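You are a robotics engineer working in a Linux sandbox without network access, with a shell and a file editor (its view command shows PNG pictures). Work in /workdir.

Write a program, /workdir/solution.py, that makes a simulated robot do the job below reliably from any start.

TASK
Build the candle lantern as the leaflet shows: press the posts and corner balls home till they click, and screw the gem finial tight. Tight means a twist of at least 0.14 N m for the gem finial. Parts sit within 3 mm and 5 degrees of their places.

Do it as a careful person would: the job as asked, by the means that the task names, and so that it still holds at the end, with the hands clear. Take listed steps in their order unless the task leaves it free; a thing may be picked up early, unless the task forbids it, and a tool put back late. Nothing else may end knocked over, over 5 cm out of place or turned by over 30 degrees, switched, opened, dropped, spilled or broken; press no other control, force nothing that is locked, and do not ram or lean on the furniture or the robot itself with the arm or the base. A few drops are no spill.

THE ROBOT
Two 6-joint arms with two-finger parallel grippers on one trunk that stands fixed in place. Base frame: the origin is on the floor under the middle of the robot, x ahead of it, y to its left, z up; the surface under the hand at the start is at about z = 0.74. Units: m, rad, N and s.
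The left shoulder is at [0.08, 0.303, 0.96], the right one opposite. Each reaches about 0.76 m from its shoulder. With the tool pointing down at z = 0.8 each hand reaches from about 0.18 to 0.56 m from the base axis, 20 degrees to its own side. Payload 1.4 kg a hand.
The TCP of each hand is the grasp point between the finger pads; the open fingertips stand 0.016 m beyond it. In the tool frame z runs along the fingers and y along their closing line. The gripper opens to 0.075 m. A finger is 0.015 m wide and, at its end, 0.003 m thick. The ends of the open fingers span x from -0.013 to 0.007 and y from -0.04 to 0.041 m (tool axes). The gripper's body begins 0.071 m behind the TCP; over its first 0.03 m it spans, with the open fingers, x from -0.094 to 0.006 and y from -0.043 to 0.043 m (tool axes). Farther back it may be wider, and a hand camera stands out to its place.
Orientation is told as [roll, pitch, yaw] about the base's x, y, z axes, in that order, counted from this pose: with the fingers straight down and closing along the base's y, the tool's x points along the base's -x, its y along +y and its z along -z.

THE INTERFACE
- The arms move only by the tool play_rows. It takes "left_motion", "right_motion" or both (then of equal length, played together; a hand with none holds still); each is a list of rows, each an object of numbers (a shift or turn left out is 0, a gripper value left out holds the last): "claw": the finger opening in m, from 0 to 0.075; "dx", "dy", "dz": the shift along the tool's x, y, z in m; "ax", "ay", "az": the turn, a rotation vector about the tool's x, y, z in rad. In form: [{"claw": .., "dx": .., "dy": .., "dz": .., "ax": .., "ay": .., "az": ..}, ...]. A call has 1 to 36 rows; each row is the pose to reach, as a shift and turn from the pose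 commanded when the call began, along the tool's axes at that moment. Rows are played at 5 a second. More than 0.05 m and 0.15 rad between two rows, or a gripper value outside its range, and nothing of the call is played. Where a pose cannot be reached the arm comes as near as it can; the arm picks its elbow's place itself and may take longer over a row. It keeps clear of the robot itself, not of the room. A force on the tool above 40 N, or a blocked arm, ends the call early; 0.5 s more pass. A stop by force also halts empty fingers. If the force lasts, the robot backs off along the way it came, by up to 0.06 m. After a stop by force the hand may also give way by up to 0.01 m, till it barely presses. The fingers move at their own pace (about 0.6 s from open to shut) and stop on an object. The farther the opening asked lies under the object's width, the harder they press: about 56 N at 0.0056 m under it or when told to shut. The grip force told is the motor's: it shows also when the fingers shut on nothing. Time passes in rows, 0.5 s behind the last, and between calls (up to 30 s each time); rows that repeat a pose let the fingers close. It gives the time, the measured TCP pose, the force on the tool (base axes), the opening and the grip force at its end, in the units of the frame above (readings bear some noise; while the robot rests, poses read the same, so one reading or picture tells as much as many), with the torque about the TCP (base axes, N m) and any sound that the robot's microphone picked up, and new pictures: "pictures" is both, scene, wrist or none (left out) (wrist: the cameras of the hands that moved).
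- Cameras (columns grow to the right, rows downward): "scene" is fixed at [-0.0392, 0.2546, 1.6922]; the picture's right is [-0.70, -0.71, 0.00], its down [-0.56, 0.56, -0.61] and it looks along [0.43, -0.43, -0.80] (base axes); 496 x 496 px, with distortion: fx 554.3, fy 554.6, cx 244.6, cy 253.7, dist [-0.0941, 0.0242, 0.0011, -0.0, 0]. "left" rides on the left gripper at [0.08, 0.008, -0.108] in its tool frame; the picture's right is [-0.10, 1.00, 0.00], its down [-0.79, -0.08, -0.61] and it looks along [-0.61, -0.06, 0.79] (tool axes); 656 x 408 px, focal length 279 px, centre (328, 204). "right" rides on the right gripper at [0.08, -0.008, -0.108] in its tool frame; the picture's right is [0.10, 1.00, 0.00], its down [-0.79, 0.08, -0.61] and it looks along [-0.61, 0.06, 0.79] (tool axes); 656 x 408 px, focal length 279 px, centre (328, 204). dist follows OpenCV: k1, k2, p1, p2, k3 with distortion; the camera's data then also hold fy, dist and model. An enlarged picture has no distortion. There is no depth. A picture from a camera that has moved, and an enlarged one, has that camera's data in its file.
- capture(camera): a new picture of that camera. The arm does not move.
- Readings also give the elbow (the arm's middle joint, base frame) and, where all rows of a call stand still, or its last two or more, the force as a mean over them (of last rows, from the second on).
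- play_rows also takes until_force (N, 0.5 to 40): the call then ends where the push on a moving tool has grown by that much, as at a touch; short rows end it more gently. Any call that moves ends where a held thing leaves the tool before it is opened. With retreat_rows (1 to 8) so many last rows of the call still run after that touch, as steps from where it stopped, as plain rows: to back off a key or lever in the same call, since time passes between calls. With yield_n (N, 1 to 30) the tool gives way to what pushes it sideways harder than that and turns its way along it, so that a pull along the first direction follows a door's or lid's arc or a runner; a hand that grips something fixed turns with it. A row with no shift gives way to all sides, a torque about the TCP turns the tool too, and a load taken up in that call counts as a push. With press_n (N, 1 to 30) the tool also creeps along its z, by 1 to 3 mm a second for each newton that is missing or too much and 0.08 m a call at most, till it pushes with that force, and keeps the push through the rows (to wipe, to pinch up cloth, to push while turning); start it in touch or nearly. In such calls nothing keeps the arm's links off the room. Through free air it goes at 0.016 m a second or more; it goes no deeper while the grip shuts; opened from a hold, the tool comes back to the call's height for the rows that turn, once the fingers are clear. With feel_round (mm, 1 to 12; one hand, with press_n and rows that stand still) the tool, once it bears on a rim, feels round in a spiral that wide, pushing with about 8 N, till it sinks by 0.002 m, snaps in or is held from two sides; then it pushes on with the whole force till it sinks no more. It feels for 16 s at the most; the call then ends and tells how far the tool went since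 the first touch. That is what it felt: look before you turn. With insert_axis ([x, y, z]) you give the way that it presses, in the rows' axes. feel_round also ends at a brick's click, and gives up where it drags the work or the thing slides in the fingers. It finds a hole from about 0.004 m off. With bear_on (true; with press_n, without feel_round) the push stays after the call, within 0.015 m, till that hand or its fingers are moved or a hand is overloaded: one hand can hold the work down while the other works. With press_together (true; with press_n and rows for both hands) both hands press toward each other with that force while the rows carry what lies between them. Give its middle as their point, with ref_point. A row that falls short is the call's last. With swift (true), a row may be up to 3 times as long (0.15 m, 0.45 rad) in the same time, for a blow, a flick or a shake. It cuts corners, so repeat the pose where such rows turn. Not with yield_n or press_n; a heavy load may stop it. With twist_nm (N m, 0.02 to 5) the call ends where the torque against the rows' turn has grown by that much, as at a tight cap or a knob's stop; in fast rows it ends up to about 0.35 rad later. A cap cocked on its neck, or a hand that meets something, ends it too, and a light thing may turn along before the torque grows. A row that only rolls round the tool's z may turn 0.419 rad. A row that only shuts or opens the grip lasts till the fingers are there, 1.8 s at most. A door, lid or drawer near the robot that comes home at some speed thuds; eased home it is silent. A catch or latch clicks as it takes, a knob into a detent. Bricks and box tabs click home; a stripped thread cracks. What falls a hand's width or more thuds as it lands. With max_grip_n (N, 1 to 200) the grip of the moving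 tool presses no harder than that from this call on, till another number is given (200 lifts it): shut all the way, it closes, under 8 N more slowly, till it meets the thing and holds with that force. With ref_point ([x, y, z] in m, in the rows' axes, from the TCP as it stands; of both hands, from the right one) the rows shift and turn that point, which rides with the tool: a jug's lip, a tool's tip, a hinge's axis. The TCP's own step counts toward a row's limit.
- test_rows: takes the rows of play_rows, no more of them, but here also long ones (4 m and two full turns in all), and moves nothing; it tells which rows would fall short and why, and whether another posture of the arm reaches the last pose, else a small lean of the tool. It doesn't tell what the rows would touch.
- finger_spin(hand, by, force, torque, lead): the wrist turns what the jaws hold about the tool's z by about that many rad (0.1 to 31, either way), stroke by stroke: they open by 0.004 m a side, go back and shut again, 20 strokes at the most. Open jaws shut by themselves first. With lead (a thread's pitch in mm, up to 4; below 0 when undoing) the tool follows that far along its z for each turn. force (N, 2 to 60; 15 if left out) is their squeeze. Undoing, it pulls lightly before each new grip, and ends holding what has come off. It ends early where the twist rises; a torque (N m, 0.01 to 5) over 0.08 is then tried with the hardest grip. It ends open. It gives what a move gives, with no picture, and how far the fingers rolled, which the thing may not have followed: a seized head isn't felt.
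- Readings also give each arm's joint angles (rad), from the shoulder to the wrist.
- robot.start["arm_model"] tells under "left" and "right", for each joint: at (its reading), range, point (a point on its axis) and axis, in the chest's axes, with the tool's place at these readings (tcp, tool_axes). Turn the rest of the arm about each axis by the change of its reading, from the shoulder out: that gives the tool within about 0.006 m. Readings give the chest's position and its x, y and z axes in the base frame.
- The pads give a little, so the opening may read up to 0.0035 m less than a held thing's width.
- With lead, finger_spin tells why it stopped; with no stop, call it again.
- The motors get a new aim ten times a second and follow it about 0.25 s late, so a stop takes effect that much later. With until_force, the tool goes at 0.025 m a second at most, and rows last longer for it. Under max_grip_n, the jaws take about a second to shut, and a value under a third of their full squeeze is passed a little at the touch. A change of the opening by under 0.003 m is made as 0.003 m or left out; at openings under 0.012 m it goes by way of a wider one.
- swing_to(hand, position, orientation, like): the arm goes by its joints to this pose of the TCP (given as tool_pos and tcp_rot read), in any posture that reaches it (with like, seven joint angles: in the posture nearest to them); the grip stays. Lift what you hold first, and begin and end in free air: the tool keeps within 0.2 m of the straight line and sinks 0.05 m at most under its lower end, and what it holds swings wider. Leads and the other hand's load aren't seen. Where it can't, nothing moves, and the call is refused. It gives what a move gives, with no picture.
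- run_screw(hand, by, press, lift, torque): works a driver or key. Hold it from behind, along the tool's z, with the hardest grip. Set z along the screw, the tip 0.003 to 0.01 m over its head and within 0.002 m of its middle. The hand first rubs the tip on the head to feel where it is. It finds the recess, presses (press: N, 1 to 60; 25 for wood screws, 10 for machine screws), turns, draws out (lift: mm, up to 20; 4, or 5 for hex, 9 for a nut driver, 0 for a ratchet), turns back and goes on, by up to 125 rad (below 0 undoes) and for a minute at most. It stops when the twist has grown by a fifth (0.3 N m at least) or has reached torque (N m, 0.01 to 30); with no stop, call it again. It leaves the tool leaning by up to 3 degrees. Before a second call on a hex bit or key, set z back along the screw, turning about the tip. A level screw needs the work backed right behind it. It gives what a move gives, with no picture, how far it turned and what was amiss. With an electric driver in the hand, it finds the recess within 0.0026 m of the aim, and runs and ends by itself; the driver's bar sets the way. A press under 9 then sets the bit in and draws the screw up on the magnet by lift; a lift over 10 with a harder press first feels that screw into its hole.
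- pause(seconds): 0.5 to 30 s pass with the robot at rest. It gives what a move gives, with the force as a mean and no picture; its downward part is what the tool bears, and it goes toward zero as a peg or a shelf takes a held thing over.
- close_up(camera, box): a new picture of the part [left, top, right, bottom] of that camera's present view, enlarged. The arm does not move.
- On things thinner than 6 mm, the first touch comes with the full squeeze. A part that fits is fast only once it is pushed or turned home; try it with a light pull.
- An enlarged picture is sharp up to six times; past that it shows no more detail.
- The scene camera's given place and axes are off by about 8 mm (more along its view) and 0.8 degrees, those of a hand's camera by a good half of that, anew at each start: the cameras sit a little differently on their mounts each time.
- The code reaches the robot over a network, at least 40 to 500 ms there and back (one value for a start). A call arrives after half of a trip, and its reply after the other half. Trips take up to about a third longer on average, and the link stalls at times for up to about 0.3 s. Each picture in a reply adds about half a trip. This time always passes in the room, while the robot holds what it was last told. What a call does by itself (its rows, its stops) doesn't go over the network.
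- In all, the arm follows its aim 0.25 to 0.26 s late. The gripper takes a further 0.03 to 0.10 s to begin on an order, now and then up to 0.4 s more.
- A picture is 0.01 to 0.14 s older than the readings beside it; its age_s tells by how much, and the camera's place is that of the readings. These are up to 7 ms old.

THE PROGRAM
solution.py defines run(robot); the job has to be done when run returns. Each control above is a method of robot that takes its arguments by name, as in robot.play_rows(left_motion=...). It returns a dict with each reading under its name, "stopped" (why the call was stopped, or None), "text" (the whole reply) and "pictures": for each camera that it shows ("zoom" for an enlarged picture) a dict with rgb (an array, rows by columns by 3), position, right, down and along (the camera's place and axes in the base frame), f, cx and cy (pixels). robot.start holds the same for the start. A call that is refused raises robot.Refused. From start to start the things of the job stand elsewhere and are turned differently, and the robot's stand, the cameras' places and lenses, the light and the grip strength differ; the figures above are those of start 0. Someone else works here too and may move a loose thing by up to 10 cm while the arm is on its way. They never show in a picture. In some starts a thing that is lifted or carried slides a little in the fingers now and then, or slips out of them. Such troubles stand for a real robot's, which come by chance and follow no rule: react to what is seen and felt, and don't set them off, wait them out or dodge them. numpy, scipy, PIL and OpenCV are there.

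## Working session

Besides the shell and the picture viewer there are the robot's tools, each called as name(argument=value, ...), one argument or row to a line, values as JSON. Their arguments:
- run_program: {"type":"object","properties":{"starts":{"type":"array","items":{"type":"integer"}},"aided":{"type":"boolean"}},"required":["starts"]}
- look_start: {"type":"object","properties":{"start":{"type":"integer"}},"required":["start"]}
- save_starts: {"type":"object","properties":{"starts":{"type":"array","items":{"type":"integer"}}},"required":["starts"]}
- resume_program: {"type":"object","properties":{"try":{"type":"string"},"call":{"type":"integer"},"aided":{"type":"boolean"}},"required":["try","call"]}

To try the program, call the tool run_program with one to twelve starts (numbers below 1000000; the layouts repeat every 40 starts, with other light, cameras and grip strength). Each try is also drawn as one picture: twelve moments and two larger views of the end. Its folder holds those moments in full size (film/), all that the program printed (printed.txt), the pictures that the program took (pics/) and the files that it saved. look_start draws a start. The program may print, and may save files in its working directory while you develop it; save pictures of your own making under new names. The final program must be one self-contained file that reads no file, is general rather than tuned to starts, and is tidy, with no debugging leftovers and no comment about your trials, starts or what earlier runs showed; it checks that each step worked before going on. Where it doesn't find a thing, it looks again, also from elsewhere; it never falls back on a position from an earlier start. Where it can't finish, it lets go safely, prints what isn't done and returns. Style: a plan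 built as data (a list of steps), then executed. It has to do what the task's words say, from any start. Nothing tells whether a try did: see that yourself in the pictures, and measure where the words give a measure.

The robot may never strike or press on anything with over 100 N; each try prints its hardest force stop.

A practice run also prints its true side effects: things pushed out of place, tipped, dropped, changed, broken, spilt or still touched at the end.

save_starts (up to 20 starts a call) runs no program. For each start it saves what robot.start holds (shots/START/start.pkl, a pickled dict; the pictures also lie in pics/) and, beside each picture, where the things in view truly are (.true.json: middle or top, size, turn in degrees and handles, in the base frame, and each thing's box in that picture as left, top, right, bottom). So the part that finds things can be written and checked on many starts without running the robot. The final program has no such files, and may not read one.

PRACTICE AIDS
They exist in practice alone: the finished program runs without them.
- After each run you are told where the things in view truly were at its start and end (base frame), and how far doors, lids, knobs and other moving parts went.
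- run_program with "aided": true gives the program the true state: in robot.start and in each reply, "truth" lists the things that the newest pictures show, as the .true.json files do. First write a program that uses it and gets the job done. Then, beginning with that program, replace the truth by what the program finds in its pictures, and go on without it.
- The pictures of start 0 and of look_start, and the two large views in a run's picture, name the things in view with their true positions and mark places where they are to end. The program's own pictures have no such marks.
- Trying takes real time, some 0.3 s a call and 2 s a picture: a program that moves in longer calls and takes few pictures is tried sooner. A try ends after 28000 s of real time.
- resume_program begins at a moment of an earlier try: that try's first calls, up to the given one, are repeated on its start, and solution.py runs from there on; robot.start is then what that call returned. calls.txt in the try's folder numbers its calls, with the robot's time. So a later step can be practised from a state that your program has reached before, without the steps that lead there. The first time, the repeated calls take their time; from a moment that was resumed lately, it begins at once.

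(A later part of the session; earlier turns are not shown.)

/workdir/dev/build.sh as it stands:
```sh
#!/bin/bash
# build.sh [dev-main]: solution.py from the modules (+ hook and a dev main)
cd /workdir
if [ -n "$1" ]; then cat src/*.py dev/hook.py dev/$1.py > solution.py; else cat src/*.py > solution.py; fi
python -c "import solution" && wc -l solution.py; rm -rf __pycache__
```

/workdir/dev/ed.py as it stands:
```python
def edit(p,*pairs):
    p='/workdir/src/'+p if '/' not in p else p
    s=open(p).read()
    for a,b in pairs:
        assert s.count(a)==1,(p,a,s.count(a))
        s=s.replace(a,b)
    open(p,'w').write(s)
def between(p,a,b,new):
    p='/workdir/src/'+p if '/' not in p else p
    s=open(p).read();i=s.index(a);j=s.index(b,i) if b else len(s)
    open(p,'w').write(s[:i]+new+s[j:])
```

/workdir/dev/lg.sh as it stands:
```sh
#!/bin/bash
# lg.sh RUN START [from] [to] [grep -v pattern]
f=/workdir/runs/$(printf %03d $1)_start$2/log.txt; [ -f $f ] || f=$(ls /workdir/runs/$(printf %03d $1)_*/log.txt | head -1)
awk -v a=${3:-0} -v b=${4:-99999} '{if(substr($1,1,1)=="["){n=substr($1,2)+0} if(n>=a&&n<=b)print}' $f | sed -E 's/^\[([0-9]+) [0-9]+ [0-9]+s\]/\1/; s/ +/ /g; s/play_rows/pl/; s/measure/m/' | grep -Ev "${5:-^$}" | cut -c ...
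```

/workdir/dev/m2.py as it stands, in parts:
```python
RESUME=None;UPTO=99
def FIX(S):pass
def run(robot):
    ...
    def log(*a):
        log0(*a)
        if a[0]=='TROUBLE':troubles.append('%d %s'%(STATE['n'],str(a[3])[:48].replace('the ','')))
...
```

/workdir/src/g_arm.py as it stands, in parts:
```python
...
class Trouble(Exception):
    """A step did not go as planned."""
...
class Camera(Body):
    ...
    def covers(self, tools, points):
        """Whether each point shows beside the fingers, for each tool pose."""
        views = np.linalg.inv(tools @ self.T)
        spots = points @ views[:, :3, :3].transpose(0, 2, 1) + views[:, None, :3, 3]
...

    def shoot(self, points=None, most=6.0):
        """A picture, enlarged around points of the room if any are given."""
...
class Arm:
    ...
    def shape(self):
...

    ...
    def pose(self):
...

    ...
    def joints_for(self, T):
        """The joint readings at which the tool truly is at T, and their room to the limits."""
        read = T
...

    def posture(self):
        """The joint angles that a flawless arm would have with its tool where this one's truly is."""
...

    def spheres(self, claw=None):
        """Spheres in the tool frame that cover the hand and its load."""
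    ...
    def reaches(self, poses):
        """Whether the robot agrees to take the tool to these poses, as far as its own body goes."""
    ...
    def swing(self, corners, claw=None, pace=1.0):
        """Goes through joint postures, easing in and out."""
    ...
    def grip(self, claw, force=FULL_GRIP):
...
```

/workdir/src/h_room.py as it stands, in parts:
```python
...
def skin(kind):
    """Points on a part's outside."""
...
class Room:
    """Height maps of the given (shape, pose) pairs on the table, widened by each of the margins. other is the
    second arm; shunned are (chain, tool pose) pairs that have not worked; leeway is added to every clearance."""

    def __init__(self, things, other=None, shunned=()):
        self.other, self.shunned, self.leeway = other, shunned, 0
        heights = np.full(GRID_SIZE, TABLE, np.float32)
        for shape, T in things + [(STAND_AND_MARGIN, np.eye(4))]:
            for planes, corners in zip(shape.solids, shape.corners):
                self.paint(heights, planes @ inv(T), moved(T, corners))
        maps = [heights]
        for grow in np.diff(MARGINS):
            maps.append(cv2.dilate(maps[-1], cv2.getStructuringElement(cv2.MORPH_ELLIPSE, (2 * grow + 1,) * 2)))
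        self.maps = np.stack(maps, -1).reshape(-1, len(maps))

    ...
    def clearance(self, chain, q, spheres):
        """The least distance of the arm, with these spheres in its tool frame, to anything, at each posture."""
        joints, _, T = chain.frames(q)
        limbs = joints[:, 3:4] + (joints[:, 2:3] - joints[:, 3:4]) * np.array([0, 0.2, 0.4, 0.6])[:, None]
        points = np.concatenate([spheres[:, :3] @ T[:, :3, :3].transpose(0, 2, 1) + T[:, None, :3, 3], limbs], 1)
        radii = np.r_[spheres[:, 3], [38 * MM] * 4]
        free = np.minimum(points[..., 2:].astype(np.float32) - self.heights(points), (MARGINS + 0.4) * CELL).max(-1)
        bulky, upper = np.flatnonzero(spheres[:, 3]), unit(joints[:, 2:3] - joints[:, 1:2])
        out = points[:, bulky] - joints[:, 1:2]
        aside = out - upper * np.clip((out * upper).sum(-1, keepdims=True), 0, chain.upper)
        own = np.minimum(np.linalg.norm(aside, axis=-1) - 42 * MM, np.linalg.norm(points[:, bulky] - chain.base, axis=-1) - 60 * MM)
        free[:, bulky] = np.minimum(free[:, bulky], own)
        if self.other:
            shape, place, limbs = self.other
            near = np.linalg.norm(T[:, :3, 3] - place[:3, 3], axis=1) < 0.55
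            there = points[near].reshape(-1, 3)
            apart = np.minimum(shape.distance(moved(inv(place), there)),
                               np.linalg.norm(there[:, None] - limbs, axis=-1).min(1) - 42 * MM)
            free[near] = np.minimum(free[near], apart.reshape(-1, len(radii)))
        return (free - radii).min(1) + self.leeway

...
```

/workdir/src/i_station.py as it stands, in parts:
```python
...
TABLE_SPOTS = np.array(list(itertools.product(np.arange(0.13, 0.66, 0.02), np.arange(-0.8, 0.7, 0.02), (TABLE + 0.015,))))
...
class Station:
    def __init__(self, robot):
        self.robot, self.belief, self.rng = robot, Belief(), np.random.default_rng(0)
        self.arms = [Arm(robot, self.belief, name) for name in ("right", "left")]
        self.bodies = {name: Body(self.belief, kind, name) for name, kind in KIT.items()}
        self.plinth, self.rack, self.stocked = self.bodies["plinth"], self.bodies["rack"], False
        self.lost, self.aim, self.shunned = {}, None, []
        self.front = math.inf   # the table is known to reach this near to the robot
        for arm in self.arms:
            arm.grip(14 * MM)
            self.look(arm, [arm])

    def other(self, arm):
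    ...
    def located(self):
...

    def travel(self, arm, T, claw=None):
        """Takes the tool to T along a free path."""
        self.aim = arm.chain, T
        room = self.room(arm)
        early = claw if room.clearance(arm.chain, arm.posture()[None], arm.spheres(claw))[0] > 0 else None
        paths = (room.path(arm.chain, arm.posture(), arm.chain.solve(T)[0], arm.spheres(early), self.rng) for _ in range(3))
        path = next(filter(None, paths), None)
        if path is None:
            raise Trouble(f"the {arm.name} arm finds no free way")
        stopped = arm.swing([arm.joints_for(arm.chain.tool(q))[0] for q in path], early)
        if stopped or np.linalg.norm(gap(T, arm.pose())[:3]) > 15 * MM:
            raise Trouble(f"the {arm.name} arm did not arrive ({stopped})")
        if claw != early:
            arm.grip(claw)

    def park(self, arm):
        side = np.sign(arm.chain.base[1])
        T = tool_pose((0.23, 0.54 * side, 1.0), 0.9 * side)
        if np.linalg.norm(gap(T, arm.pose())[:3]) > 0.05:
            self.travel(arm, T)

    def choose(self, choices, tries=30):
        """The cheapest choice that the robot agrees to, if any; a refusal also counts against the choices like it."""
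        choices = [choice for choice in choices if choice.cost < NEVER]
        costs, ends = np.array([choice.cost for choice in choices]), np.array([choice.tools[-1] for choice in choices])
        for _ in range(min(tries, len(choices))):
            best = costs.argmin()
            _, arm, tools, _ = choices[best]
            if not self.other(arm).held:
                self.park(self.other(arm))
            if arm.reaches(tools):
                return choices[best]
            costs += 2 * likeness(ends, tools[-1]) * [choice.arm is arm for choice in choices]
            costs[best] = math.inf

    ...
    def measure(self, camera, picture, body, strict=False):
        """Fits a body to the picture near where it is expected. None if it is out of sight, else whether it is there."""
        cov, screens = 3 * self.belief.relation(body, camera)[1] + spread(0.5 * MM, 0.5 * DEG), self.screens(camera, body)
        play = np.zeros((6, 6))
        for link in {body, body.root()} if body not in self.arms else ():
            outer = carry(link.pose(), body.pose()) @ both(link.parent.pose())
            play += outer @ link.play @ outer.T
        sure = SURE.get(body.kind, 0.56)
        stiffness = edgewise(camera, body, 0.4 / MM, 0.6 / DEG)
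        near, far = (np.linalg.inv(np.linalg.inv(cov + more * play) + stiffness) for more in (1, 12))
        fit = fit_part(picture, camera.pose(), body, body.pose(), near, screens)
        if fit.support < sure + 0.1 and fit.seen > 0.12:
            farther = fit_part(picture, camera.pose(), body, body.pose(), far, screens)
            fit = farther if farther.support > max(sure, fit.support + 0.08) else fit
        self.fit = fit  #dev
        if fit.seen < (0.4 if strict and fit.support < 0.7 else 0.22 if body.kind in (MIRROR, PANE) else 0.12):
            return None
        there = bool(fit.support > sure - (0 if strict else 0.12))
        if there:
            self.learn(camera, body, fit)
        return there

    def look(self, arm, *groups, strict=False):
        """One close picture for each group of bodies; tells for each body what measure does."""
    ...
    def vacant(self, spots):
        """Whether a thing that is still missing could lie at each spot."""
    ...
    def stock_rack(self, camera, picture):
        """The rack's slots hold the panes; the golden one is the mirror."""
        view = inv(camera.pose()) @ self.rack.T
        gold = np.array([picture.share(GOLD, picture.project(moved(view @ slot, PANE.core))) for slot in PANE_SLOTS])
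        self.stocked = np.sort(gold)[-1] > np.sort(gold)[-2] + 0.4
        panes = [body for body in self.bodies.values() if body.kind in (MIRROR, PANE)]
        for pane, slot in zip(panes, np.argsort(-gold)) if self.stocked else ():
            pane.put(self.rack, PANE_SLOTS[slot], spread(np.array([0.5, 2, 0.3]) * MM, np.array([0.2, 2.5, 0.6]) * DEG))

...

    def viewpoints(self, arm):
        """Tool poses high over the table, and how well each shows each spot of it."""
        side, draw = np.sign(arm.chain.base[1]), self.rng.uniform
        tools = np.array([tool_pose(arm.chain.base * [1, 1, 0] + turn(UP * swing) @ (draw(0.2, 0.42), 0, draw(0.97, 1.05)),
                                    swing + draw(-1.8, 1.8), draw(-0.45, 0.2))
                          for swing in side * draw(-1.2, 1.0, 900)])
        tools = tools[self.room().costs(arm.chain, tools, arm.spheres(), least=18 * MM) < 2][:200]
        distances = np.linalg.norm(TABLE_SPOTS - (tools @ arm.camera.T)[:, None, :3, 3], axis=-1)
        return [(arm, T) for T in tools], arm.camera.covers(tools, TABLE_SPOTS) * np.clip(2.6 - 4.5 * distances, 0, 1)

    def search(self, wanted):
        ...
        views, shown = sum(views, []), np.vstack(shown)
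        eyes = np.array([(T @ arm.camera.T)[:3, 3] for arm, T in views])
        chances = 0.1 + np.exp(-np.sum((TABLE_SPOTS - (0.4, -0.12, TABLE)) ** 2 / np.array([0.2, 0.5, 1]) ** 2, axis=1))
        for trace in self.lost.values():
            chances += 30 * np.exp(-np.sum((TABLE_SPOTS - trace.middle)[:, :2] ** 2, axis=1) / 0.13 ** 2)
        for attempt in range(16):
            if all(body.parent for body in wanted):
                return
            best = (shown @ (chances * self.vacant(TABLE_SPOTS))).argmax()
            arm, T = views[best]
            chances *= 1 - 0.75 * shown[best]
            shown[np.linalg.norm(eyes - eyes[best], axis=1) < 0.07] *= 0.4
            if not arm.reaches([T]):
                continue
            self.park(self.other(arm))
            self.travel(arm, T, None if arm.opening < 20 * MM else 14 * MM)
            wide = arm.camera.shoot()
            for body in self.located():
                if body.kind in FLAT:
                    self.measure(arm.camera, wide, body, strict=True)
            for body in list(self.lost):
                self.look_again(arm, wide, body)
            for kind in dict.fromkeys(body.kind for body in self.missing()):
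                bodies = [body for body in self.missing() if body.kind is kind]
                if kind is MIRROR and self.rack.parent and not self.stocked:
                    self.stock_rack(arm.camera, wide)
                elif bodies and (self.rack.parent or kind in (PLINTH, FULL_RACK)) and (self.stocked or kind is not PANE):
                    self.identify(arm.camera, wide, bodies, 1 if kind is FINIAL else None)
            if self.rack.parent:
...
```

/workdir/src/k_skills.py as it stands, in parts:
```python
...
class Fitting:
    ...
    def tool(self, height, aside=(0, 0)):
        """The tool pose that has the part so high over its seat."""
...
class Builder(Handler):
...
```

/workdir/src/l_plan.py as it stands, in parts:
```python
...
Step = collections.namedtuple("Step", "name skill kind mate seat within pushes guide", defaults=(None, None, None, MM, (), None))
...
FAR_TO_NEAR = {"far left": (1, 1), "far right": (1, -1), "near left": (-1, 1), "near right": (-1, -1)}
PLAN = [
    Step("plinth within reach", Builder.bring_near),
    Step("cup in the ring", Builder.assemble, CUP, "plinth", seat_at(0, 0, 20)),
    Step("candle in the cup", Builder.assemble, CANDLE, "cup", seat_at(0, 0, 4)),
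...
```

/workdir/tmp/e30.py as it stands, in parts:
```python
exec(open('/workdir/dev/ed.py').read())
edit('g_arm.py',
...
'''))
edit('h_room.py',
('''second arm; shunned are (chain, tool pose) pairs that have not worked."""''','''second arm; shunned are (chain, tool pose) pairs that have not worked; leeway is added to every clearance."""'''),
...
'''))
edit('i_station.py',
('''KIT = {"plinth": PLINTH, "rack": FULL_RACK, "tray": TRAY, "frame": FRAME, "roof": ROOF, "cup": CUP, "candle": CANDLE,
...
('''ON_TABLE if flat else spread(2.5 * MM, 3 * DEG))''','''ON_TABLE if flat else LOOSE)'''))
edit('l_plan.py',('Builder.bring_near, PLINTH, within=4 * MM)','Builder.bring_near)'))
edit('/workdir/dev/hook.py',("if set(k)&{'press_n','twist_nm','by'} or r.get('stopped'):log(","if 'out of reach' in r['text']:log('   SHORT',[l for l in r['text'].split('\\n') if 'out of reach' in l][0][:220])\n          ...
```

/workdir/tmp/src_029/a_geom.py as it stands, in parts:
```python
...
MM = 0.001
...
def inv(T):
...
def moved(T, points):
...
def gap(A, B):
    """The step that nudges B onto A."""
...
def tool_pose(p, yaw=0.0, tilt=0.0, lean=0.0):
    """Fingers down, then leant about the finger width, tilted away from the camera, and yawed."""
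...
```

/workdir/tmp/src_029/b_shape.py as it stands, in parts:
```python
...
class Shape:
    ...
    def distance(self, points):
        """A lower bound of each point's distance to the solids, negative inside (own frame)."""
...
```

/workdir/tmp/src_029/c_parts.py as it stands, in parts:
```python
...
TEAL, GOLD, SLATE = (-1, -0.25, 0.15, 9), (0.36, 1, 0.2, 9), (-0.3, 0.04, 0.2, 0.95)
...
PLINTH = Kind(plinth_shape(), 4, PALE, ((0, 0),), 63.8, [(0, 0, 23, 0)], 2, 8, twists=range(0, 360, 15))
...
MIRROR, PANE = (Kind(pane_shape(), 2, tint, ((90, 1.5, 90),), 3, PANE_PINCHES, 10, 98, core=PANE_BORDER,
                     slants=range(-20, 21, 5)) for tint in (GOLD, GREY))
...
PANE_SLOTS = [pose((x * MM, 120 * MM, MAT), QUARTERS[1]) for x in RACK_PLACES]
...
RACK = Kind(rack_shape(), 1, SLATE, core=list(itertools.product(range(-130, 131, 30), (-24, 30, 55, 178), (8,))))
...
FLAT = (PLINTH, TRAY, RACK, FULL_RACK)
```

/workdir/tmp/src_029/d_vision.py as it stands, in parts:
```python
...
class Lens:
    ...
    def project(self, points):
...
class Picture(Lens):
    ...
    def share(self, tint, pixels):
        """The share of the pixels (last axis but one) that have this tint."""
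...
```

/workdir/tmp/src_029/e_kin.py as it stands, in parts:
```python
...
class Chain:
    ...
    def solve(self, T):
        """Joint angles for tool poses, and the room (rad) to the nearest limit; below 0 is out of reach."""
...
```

View /workdir/tmp/a.png

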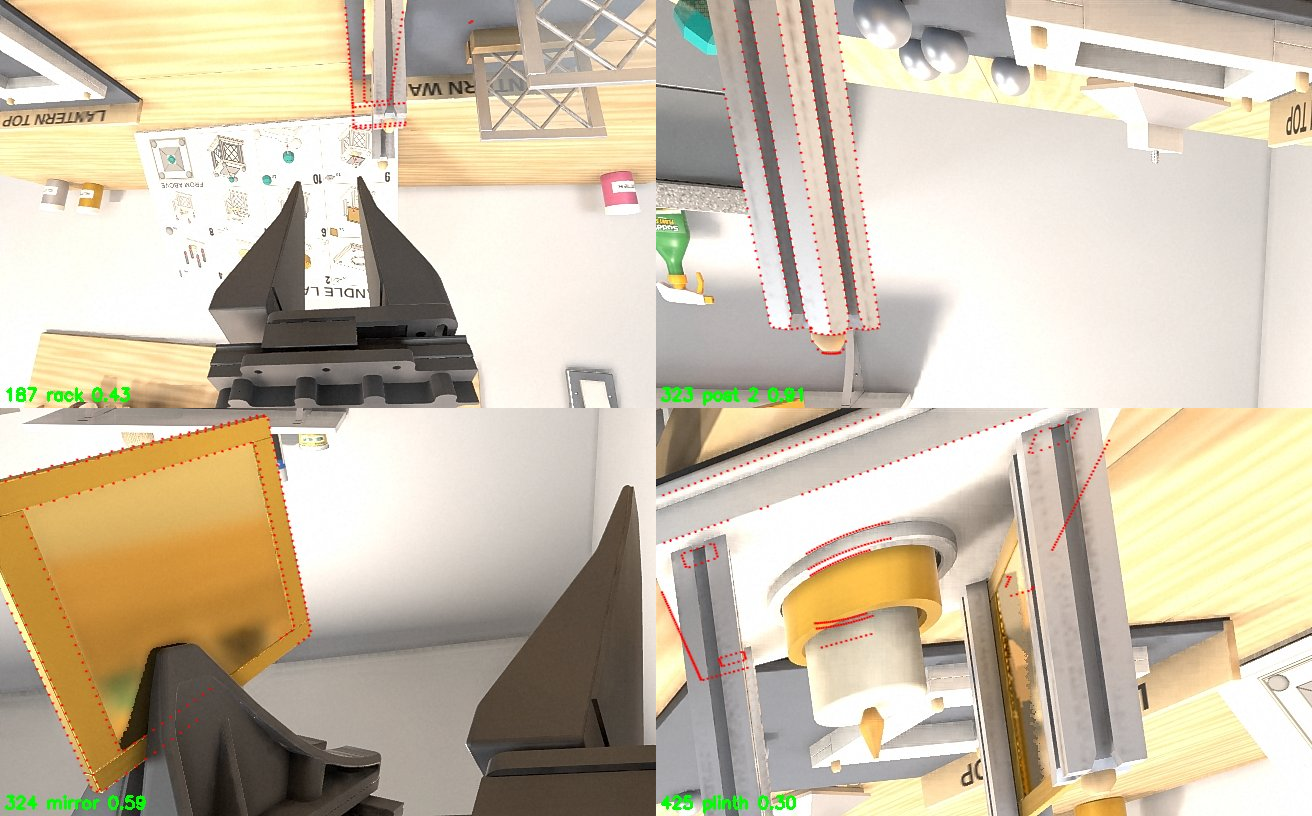

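```bash
cd /workdir && cp -r src tmp/src_030
cat > tmp/e31.py <<'E'
exec(open('/workdir/dev/ed.py').read())
edit('h_room.py',
('''    second arm; shunned are (chain, tool pose) pairs that have not worked; leeway is added to every clearance."""''',
'''    second arm, whose limbs count as nearer by the factor wariness; shunned are (chain, tool pose) pairs that have not
    worked; leeway is added to every clearance."""'''),
('self.other, self.shunned, self.leeway = other, shunned, 0','self.other, self.shunned, self.leeway, self.wariness = other, shunned, 0, 2.4'),
('''        free[:, bulky] = np.minimum(free[:, bulky], own)
''','''        free[:, bulky] = np.minimum(free[:, bulky], own)
        free -= radii
'''),
('''            apart = np.minimum(shape.distance(moved(inv(place), there)),
                               np.linalg.norm(there[:, None] - limbs, axis=-1).min(1) - 42 * MM)
            free[near] = np.minimum(free[near], apart.reshape(-1, len(radii)))
        return (free - radii).min(1) + self.leeway''',
'''            to_hand, to_limbs = (apart.reshape(-1, len(radii)) - radii for apart in (
                shape.distance(moved(inv(place), there)), np.linalg.norm(there[:, None] - limbs, axis=-1).min(1) - 42 * MM))
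            free[near] = np.min([free[near], to_hand, to_limbs / self.wariness], axis=0)
        return free.min(1) + self.leeway'''))
between('i_station.py','    def travel(self','    def choose(self','''    def travel(self, arm, T, claw=None):
        """Takes the tool to T along a free path; where the robot will not follow it, along one farther from the other arm."""
        self.aim = arm.chain, T
        room = self.room(arm)
        early = claw if room.clearance(arm.chain, arm.posture()[None], arm.spheres(claw))[0] > 0 else None
        for room.wariness in (2.4, 2.4, 5, 1):
            path = room.path(arm.chain, arm.posture(), arm.chain.solve(T)[0], arm.spheres(early), self.rng)
            if path and arm.swing([arm.joints_for(arm.chain.tool(q))[0] for q in path], early):
                raise Trouble(f"the {arm.name} arm was stopped ({arm.reply['stopped']})")
            if np.linalg.norm(gap(T, arm.pose())[:3]) < 15 * MM:
                return arm.grip(claw) if claw != early else None
            log("NOT THERE", path and len(path), gap(T, arm.pose()) / U, arm.q, arm.joints_for(T), arm.reply[arm.name + "_joint angles"])
        raise Trouble(f"the {arm.name} arm finds no way to its place")

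    def park(self, arm, first=True):
        """Takes the arm to its own side; if its way is barred, the other arm goes before it."""
        side = np.sign(arm.chain.base[1])
        T = tool_pose((0.23, 0.54 * side, 1.0), 0.9 * side)
        try:
            if np.linalg.norm(gap(T, arm.pose())[:3]) > 0.05:
                self.travel(arm, T)
        except Trouble:
            if not first:
                raise
            for mover in (self.other(arm), arm):
                self.park(mover, False)

''')
edit('i_station.py',
('''        there = bool(fit.support > sure - (0 if strict else 0.12))
''','''        astray = np.linalg.norm(gap(fit.T, body.pose())[:3]) > 15 * MM
        if astray and fit.seen < 0.3 and fit.support < sure + 0.2:
            return None
        there = bool(fit.support > sure - (0 if strict or astray else 0.12))
'''),
('''self.plinth, self.rack, self.stocked = self.bodies["plinth"], self.bodies["rack"], False''',
'''self.plinth, self.rack, self.stocked = self.bodies["plinth"], self.bodies["rack"], False
        self.gold = np.zeros(len(PANE_SLOTS))   # how golden the pane in each slot has looked so far'''),
('''        view = inv(camera.pose()) @ self.rack.T
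        gold = np.array([picture.share(GOLD, picture.project(moved(view @ slot, PANE.core))) for slot in PANE_SLOTS])
        self.stocked = np.sort(gold)[-1] > np.sort(gold)[-2] + 0.4
''','''        borders = [moved(self.rack.T @ slot, PANE.core) for slot in PANE_SLOTS]
        if min(camera.covers(camera.parent.pose()[None], border).mean() for border in borders) > 0.5:
            self.gold += [picture.share(GOLD, picture.project(moved(inv(camera.pose()), border))) for border in borders]
        self.stocked = np.sort(self.gold)[-1] > 1.5 * np.sort(self.gold)[-2] + 0.35
'''),
('np.argsort(-gold)','np.argsort(-self.gold)'),
('''    def viewpoints(self, arm):
        """Tool poses high over the table, and how well each shows each spot of it."""''',
'''    def viewpoints(self, arm, spots=TABLE_SPOTS, most=200):
        """Tool poses high over the table, and how well each shows each of the spots."""'''),
('''least=18 * MM) < 2][:200]
        distances = np.linalg.norm(TABLE_SPOTS - (tools @ arm.camera.T)[:, None, :3, 3], axis=-1)
        return [(arm, T) for T in tools], arm.camera.covers(tools, TABLE_SPOTS) * np.clip(2.6 - 4.5 * distances, 0, 1)
''','''least=18 * MM) < 2][:most]
        distances = np.linalg.norm(spots - (tools @ arm.camera.T)[:, None, :3, 3], axis=-1)
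        return [(arm, T) for T in tools], arm.camera.covers(tools, spots) * np.clip(2.6 - 4.5 * distances, 0, 1)

    def visit(self, arm, T):
        """Takes a wide picture from a viewpoint, if the arm can go there, and measures the large bodies in it."""
        self.park(self.other(arm))
        if arm.reaches([T]):
            self.travel(arm, T, None if arm.opening < 20 * MM else 14 * MM)
            wide = arm.camera.shoot()
            for body in self.located():
                if body.kind in FLAT:
                    self.measure(arm.camera, wide, body, strict=True)
            return wide

    def calibrate(self, step):
        """Each camera looks at the plinth in postures that differ much, which shows how the arms truly stand."""
        for arm in self.arms:
            views, shown = self.viewpoints(arm, moved(self.plinth.pose(), skin(PLINTH)), None)
            postures, novelty = arm.chain.solve(np.array([T for _, T in views]))[0] * (2, 3, 2, 2, 2, 1), 1
            for _ in range(3):
                best = (shown.mean(1) ** 3 * novelty).argmax()
                novelty = np.minimum(novelty, np.linalg.norm(postures - postures[best], axis=1) / 3)
                if self.visit(*views[best]):
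                    self.look(arm, [self.plinth], strict=True)
        return True
'''),
('''            best = (shown @ (chances * self.vacant(TABLE_SPOTS))).argmax()
''','''            if self.rack.parent and not self.stocked:
                chances += np.linalg.norm(TABLE_SPOTS - moved(self.rack.T, RACK.middle), axis=1) < 0.12
            best = (shown @ (chances * self.vacant(TABLE_SPOTS))).argmax()
'''),
('''            if not arm.reaches([T]):
                continue
            self.park(self.other(arm))
            self.travel(arm, T, None if arm.opening < 20 * MM else 14 * MM)
            wide = arm.camera.shoot()
            for body in self.located():
                if body.kind in FLAT:
                    self.measure(arm.camera, wide, body, strict=True)
''','''            wide = self.visit(arm, T)
            if not wide:
                continue
'''))
edit('l_plan.py',('''PLAN = [
''','''PLAN = [
    Step("arms calibrated", Builder.calibrate),
'''))
E
python tmp/e31.py && cat > dev/m2.py.new <<'E'
E
rm dev/m2.py.new; sed -e "s|^RESUME=None;UPTO=99|RESUME='/workdir/runs/030_start18/ck0238.pkl';UPTO=6|; s|^def FIX(S):pass|def FIX(S):S.done+=1;STATE['cap']=250|" dev/m2.py > dev/m4.py && dev/build.sh m4
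```

```text
2581 solution.py
```

resume_program(
  try="030_start18",
  call=238,
)

```text
start 18: the program ran to its end; ended at 418 s after 24 calls; force stops 0; side effects: none; picture: runs/031_start18/film.png
truly, at the start (base frame, m): lantern plinth middle [0.516, -0.041, 0.753], turned -111.0 degrees; mirror pane middle [0.348, 0.239, 0.797], turned -92.0 degrees; lattice pane middle [0.416, 0.236, 0.797], turned -92.0 degrees; lattice pane middle [0.484, 0.234, 0.797], turned -92.0 degrees; lattice pane middle [0.552, 0.232, 0.797], turned -92.0 degrees; candle cup middle [0.368, -0.217, 0.76], turned 178.0 degrees; battery candle middle [0.355, -0.328, 0.781], turned -90.0 degrees; top frame middle [0.493, -0.233, 0.759], turned 98.0 degrees; lantern roof middle [0.535, -0.414, 0.774], turned -90.0 degrees; grooved post middle [0.345, 0.119, 0.808], turned -92.0 degrees; grooved post middle [0.413, 0.116, 0.808], turned -92.0 degrees; grooved post middle [0.481, 0.114, 0.808], turned -92.0 degrees; grooved post middle [0.549, 0.112, 0.808], turned -92.0 degrees; gem finial middle [0.35, -0.438, 0.76], turned -90.0 degrees; corner ball middle [0.294, -0.214, 0.75], turned 157.0 degrees; corner ball middle [0.336, -0.276, 0.758], turned -66.0 degrees
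truly, at the end (base frame, m): lantern plinth middle [0.341, -0.089, 0.753], turned -137.0 degrees; mirror pane middle [0.348, 0.239, 0.797], turned -92.0 degrees; lattice pane middle [0.416, 0.236, 0.797], turned -92.0 degrees; lattice pane middle [0.484, 0.234, 0.797], turned -92.0 degrees; lattice pane middle [0.552, 0.232, 0.797], turned -92.0 degrees; candle cup middle [0.341, -0.088, 0.772], turned 178.0 degrees; battery candle middle [0.342, -0.088, 0.797], turned 151.0 degrees; top frame middle [0.493, -0.233, 0.759], turned 98.0 degrees; lantern roof middle [0.535, -0.414, 0.774], turned -90.0 degrees; grooved post middle [0.366, -0.551, 0.798], turned 148.0 degrees; grooved post middle [0.412, -0.091, 0.808], turned -137.0 degrees; grooved post middle [0.481, 0.114, 0.808], turned -92.0 degrees; grooved post middle [0.549, 0.112, 0.808], turned -92.0 degrees; gem finial middle [0.35, -0.438, 0.76], turned -90.0 degrees; corner ball middle [0.294, -0.214, 0.75], turned 157.0 degrees; corner ball middle [0.336, -0.276, 0.758], turned -66.0 degrees
CAP far right post
calls 262 done 5
```

```bash
cd /workdir; W=300 dev/lg.sh 31 18 238 246
```

```text
238 CHECKPOINT far right post
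239 FETCH post 1 right cost 1.4 tilt 24 [-0. -5.08 84.49] slant 0
240 pl r 10 [-169.04 -87.13 -3.06 12.56 -23.24 45.17] F[-5. -8. -3.] T[-0.05 0. 0.04] w31.1 
241 m r rack True sup 0.67 seen 0.48 surp 4 moved [-1.1 -3. -1.4 -0.5 0.2 -0. ] z1.5
242 m r post 1 True sup 0.74 seen 0.78 surp 1 moved [ 0.4 0. -0. 0.2 0. 0.1] z2.9
243 m r right True sup 0.75 seen 1.00 surp 0 moved [ 0. 0. -0. 0. 0. -0.] z2.6
244 pl r 4 [ 6.05 5.59 27.01 -1.87 0.77 0.65] F[4. 3. 2.] T[-0.09 0. 0.01] w31.1 
245 pl r 1 [ 1.95 2.75 -0.87 -0.5 0.84 0.07] F[ 1. 1. -1.] T[ 0. -0.03 0.04] w31.1 
246 m r post 1 True sup 0.72 seen 0.77 surp 1 moved [-0.7 -0.1 0.2 -0. 0.1 0. ] z2.7
```

```bash
cd /workdir && dev/build.sh m2 && cp -r src tmp/src_032
```

```text
2581 solution.py
```

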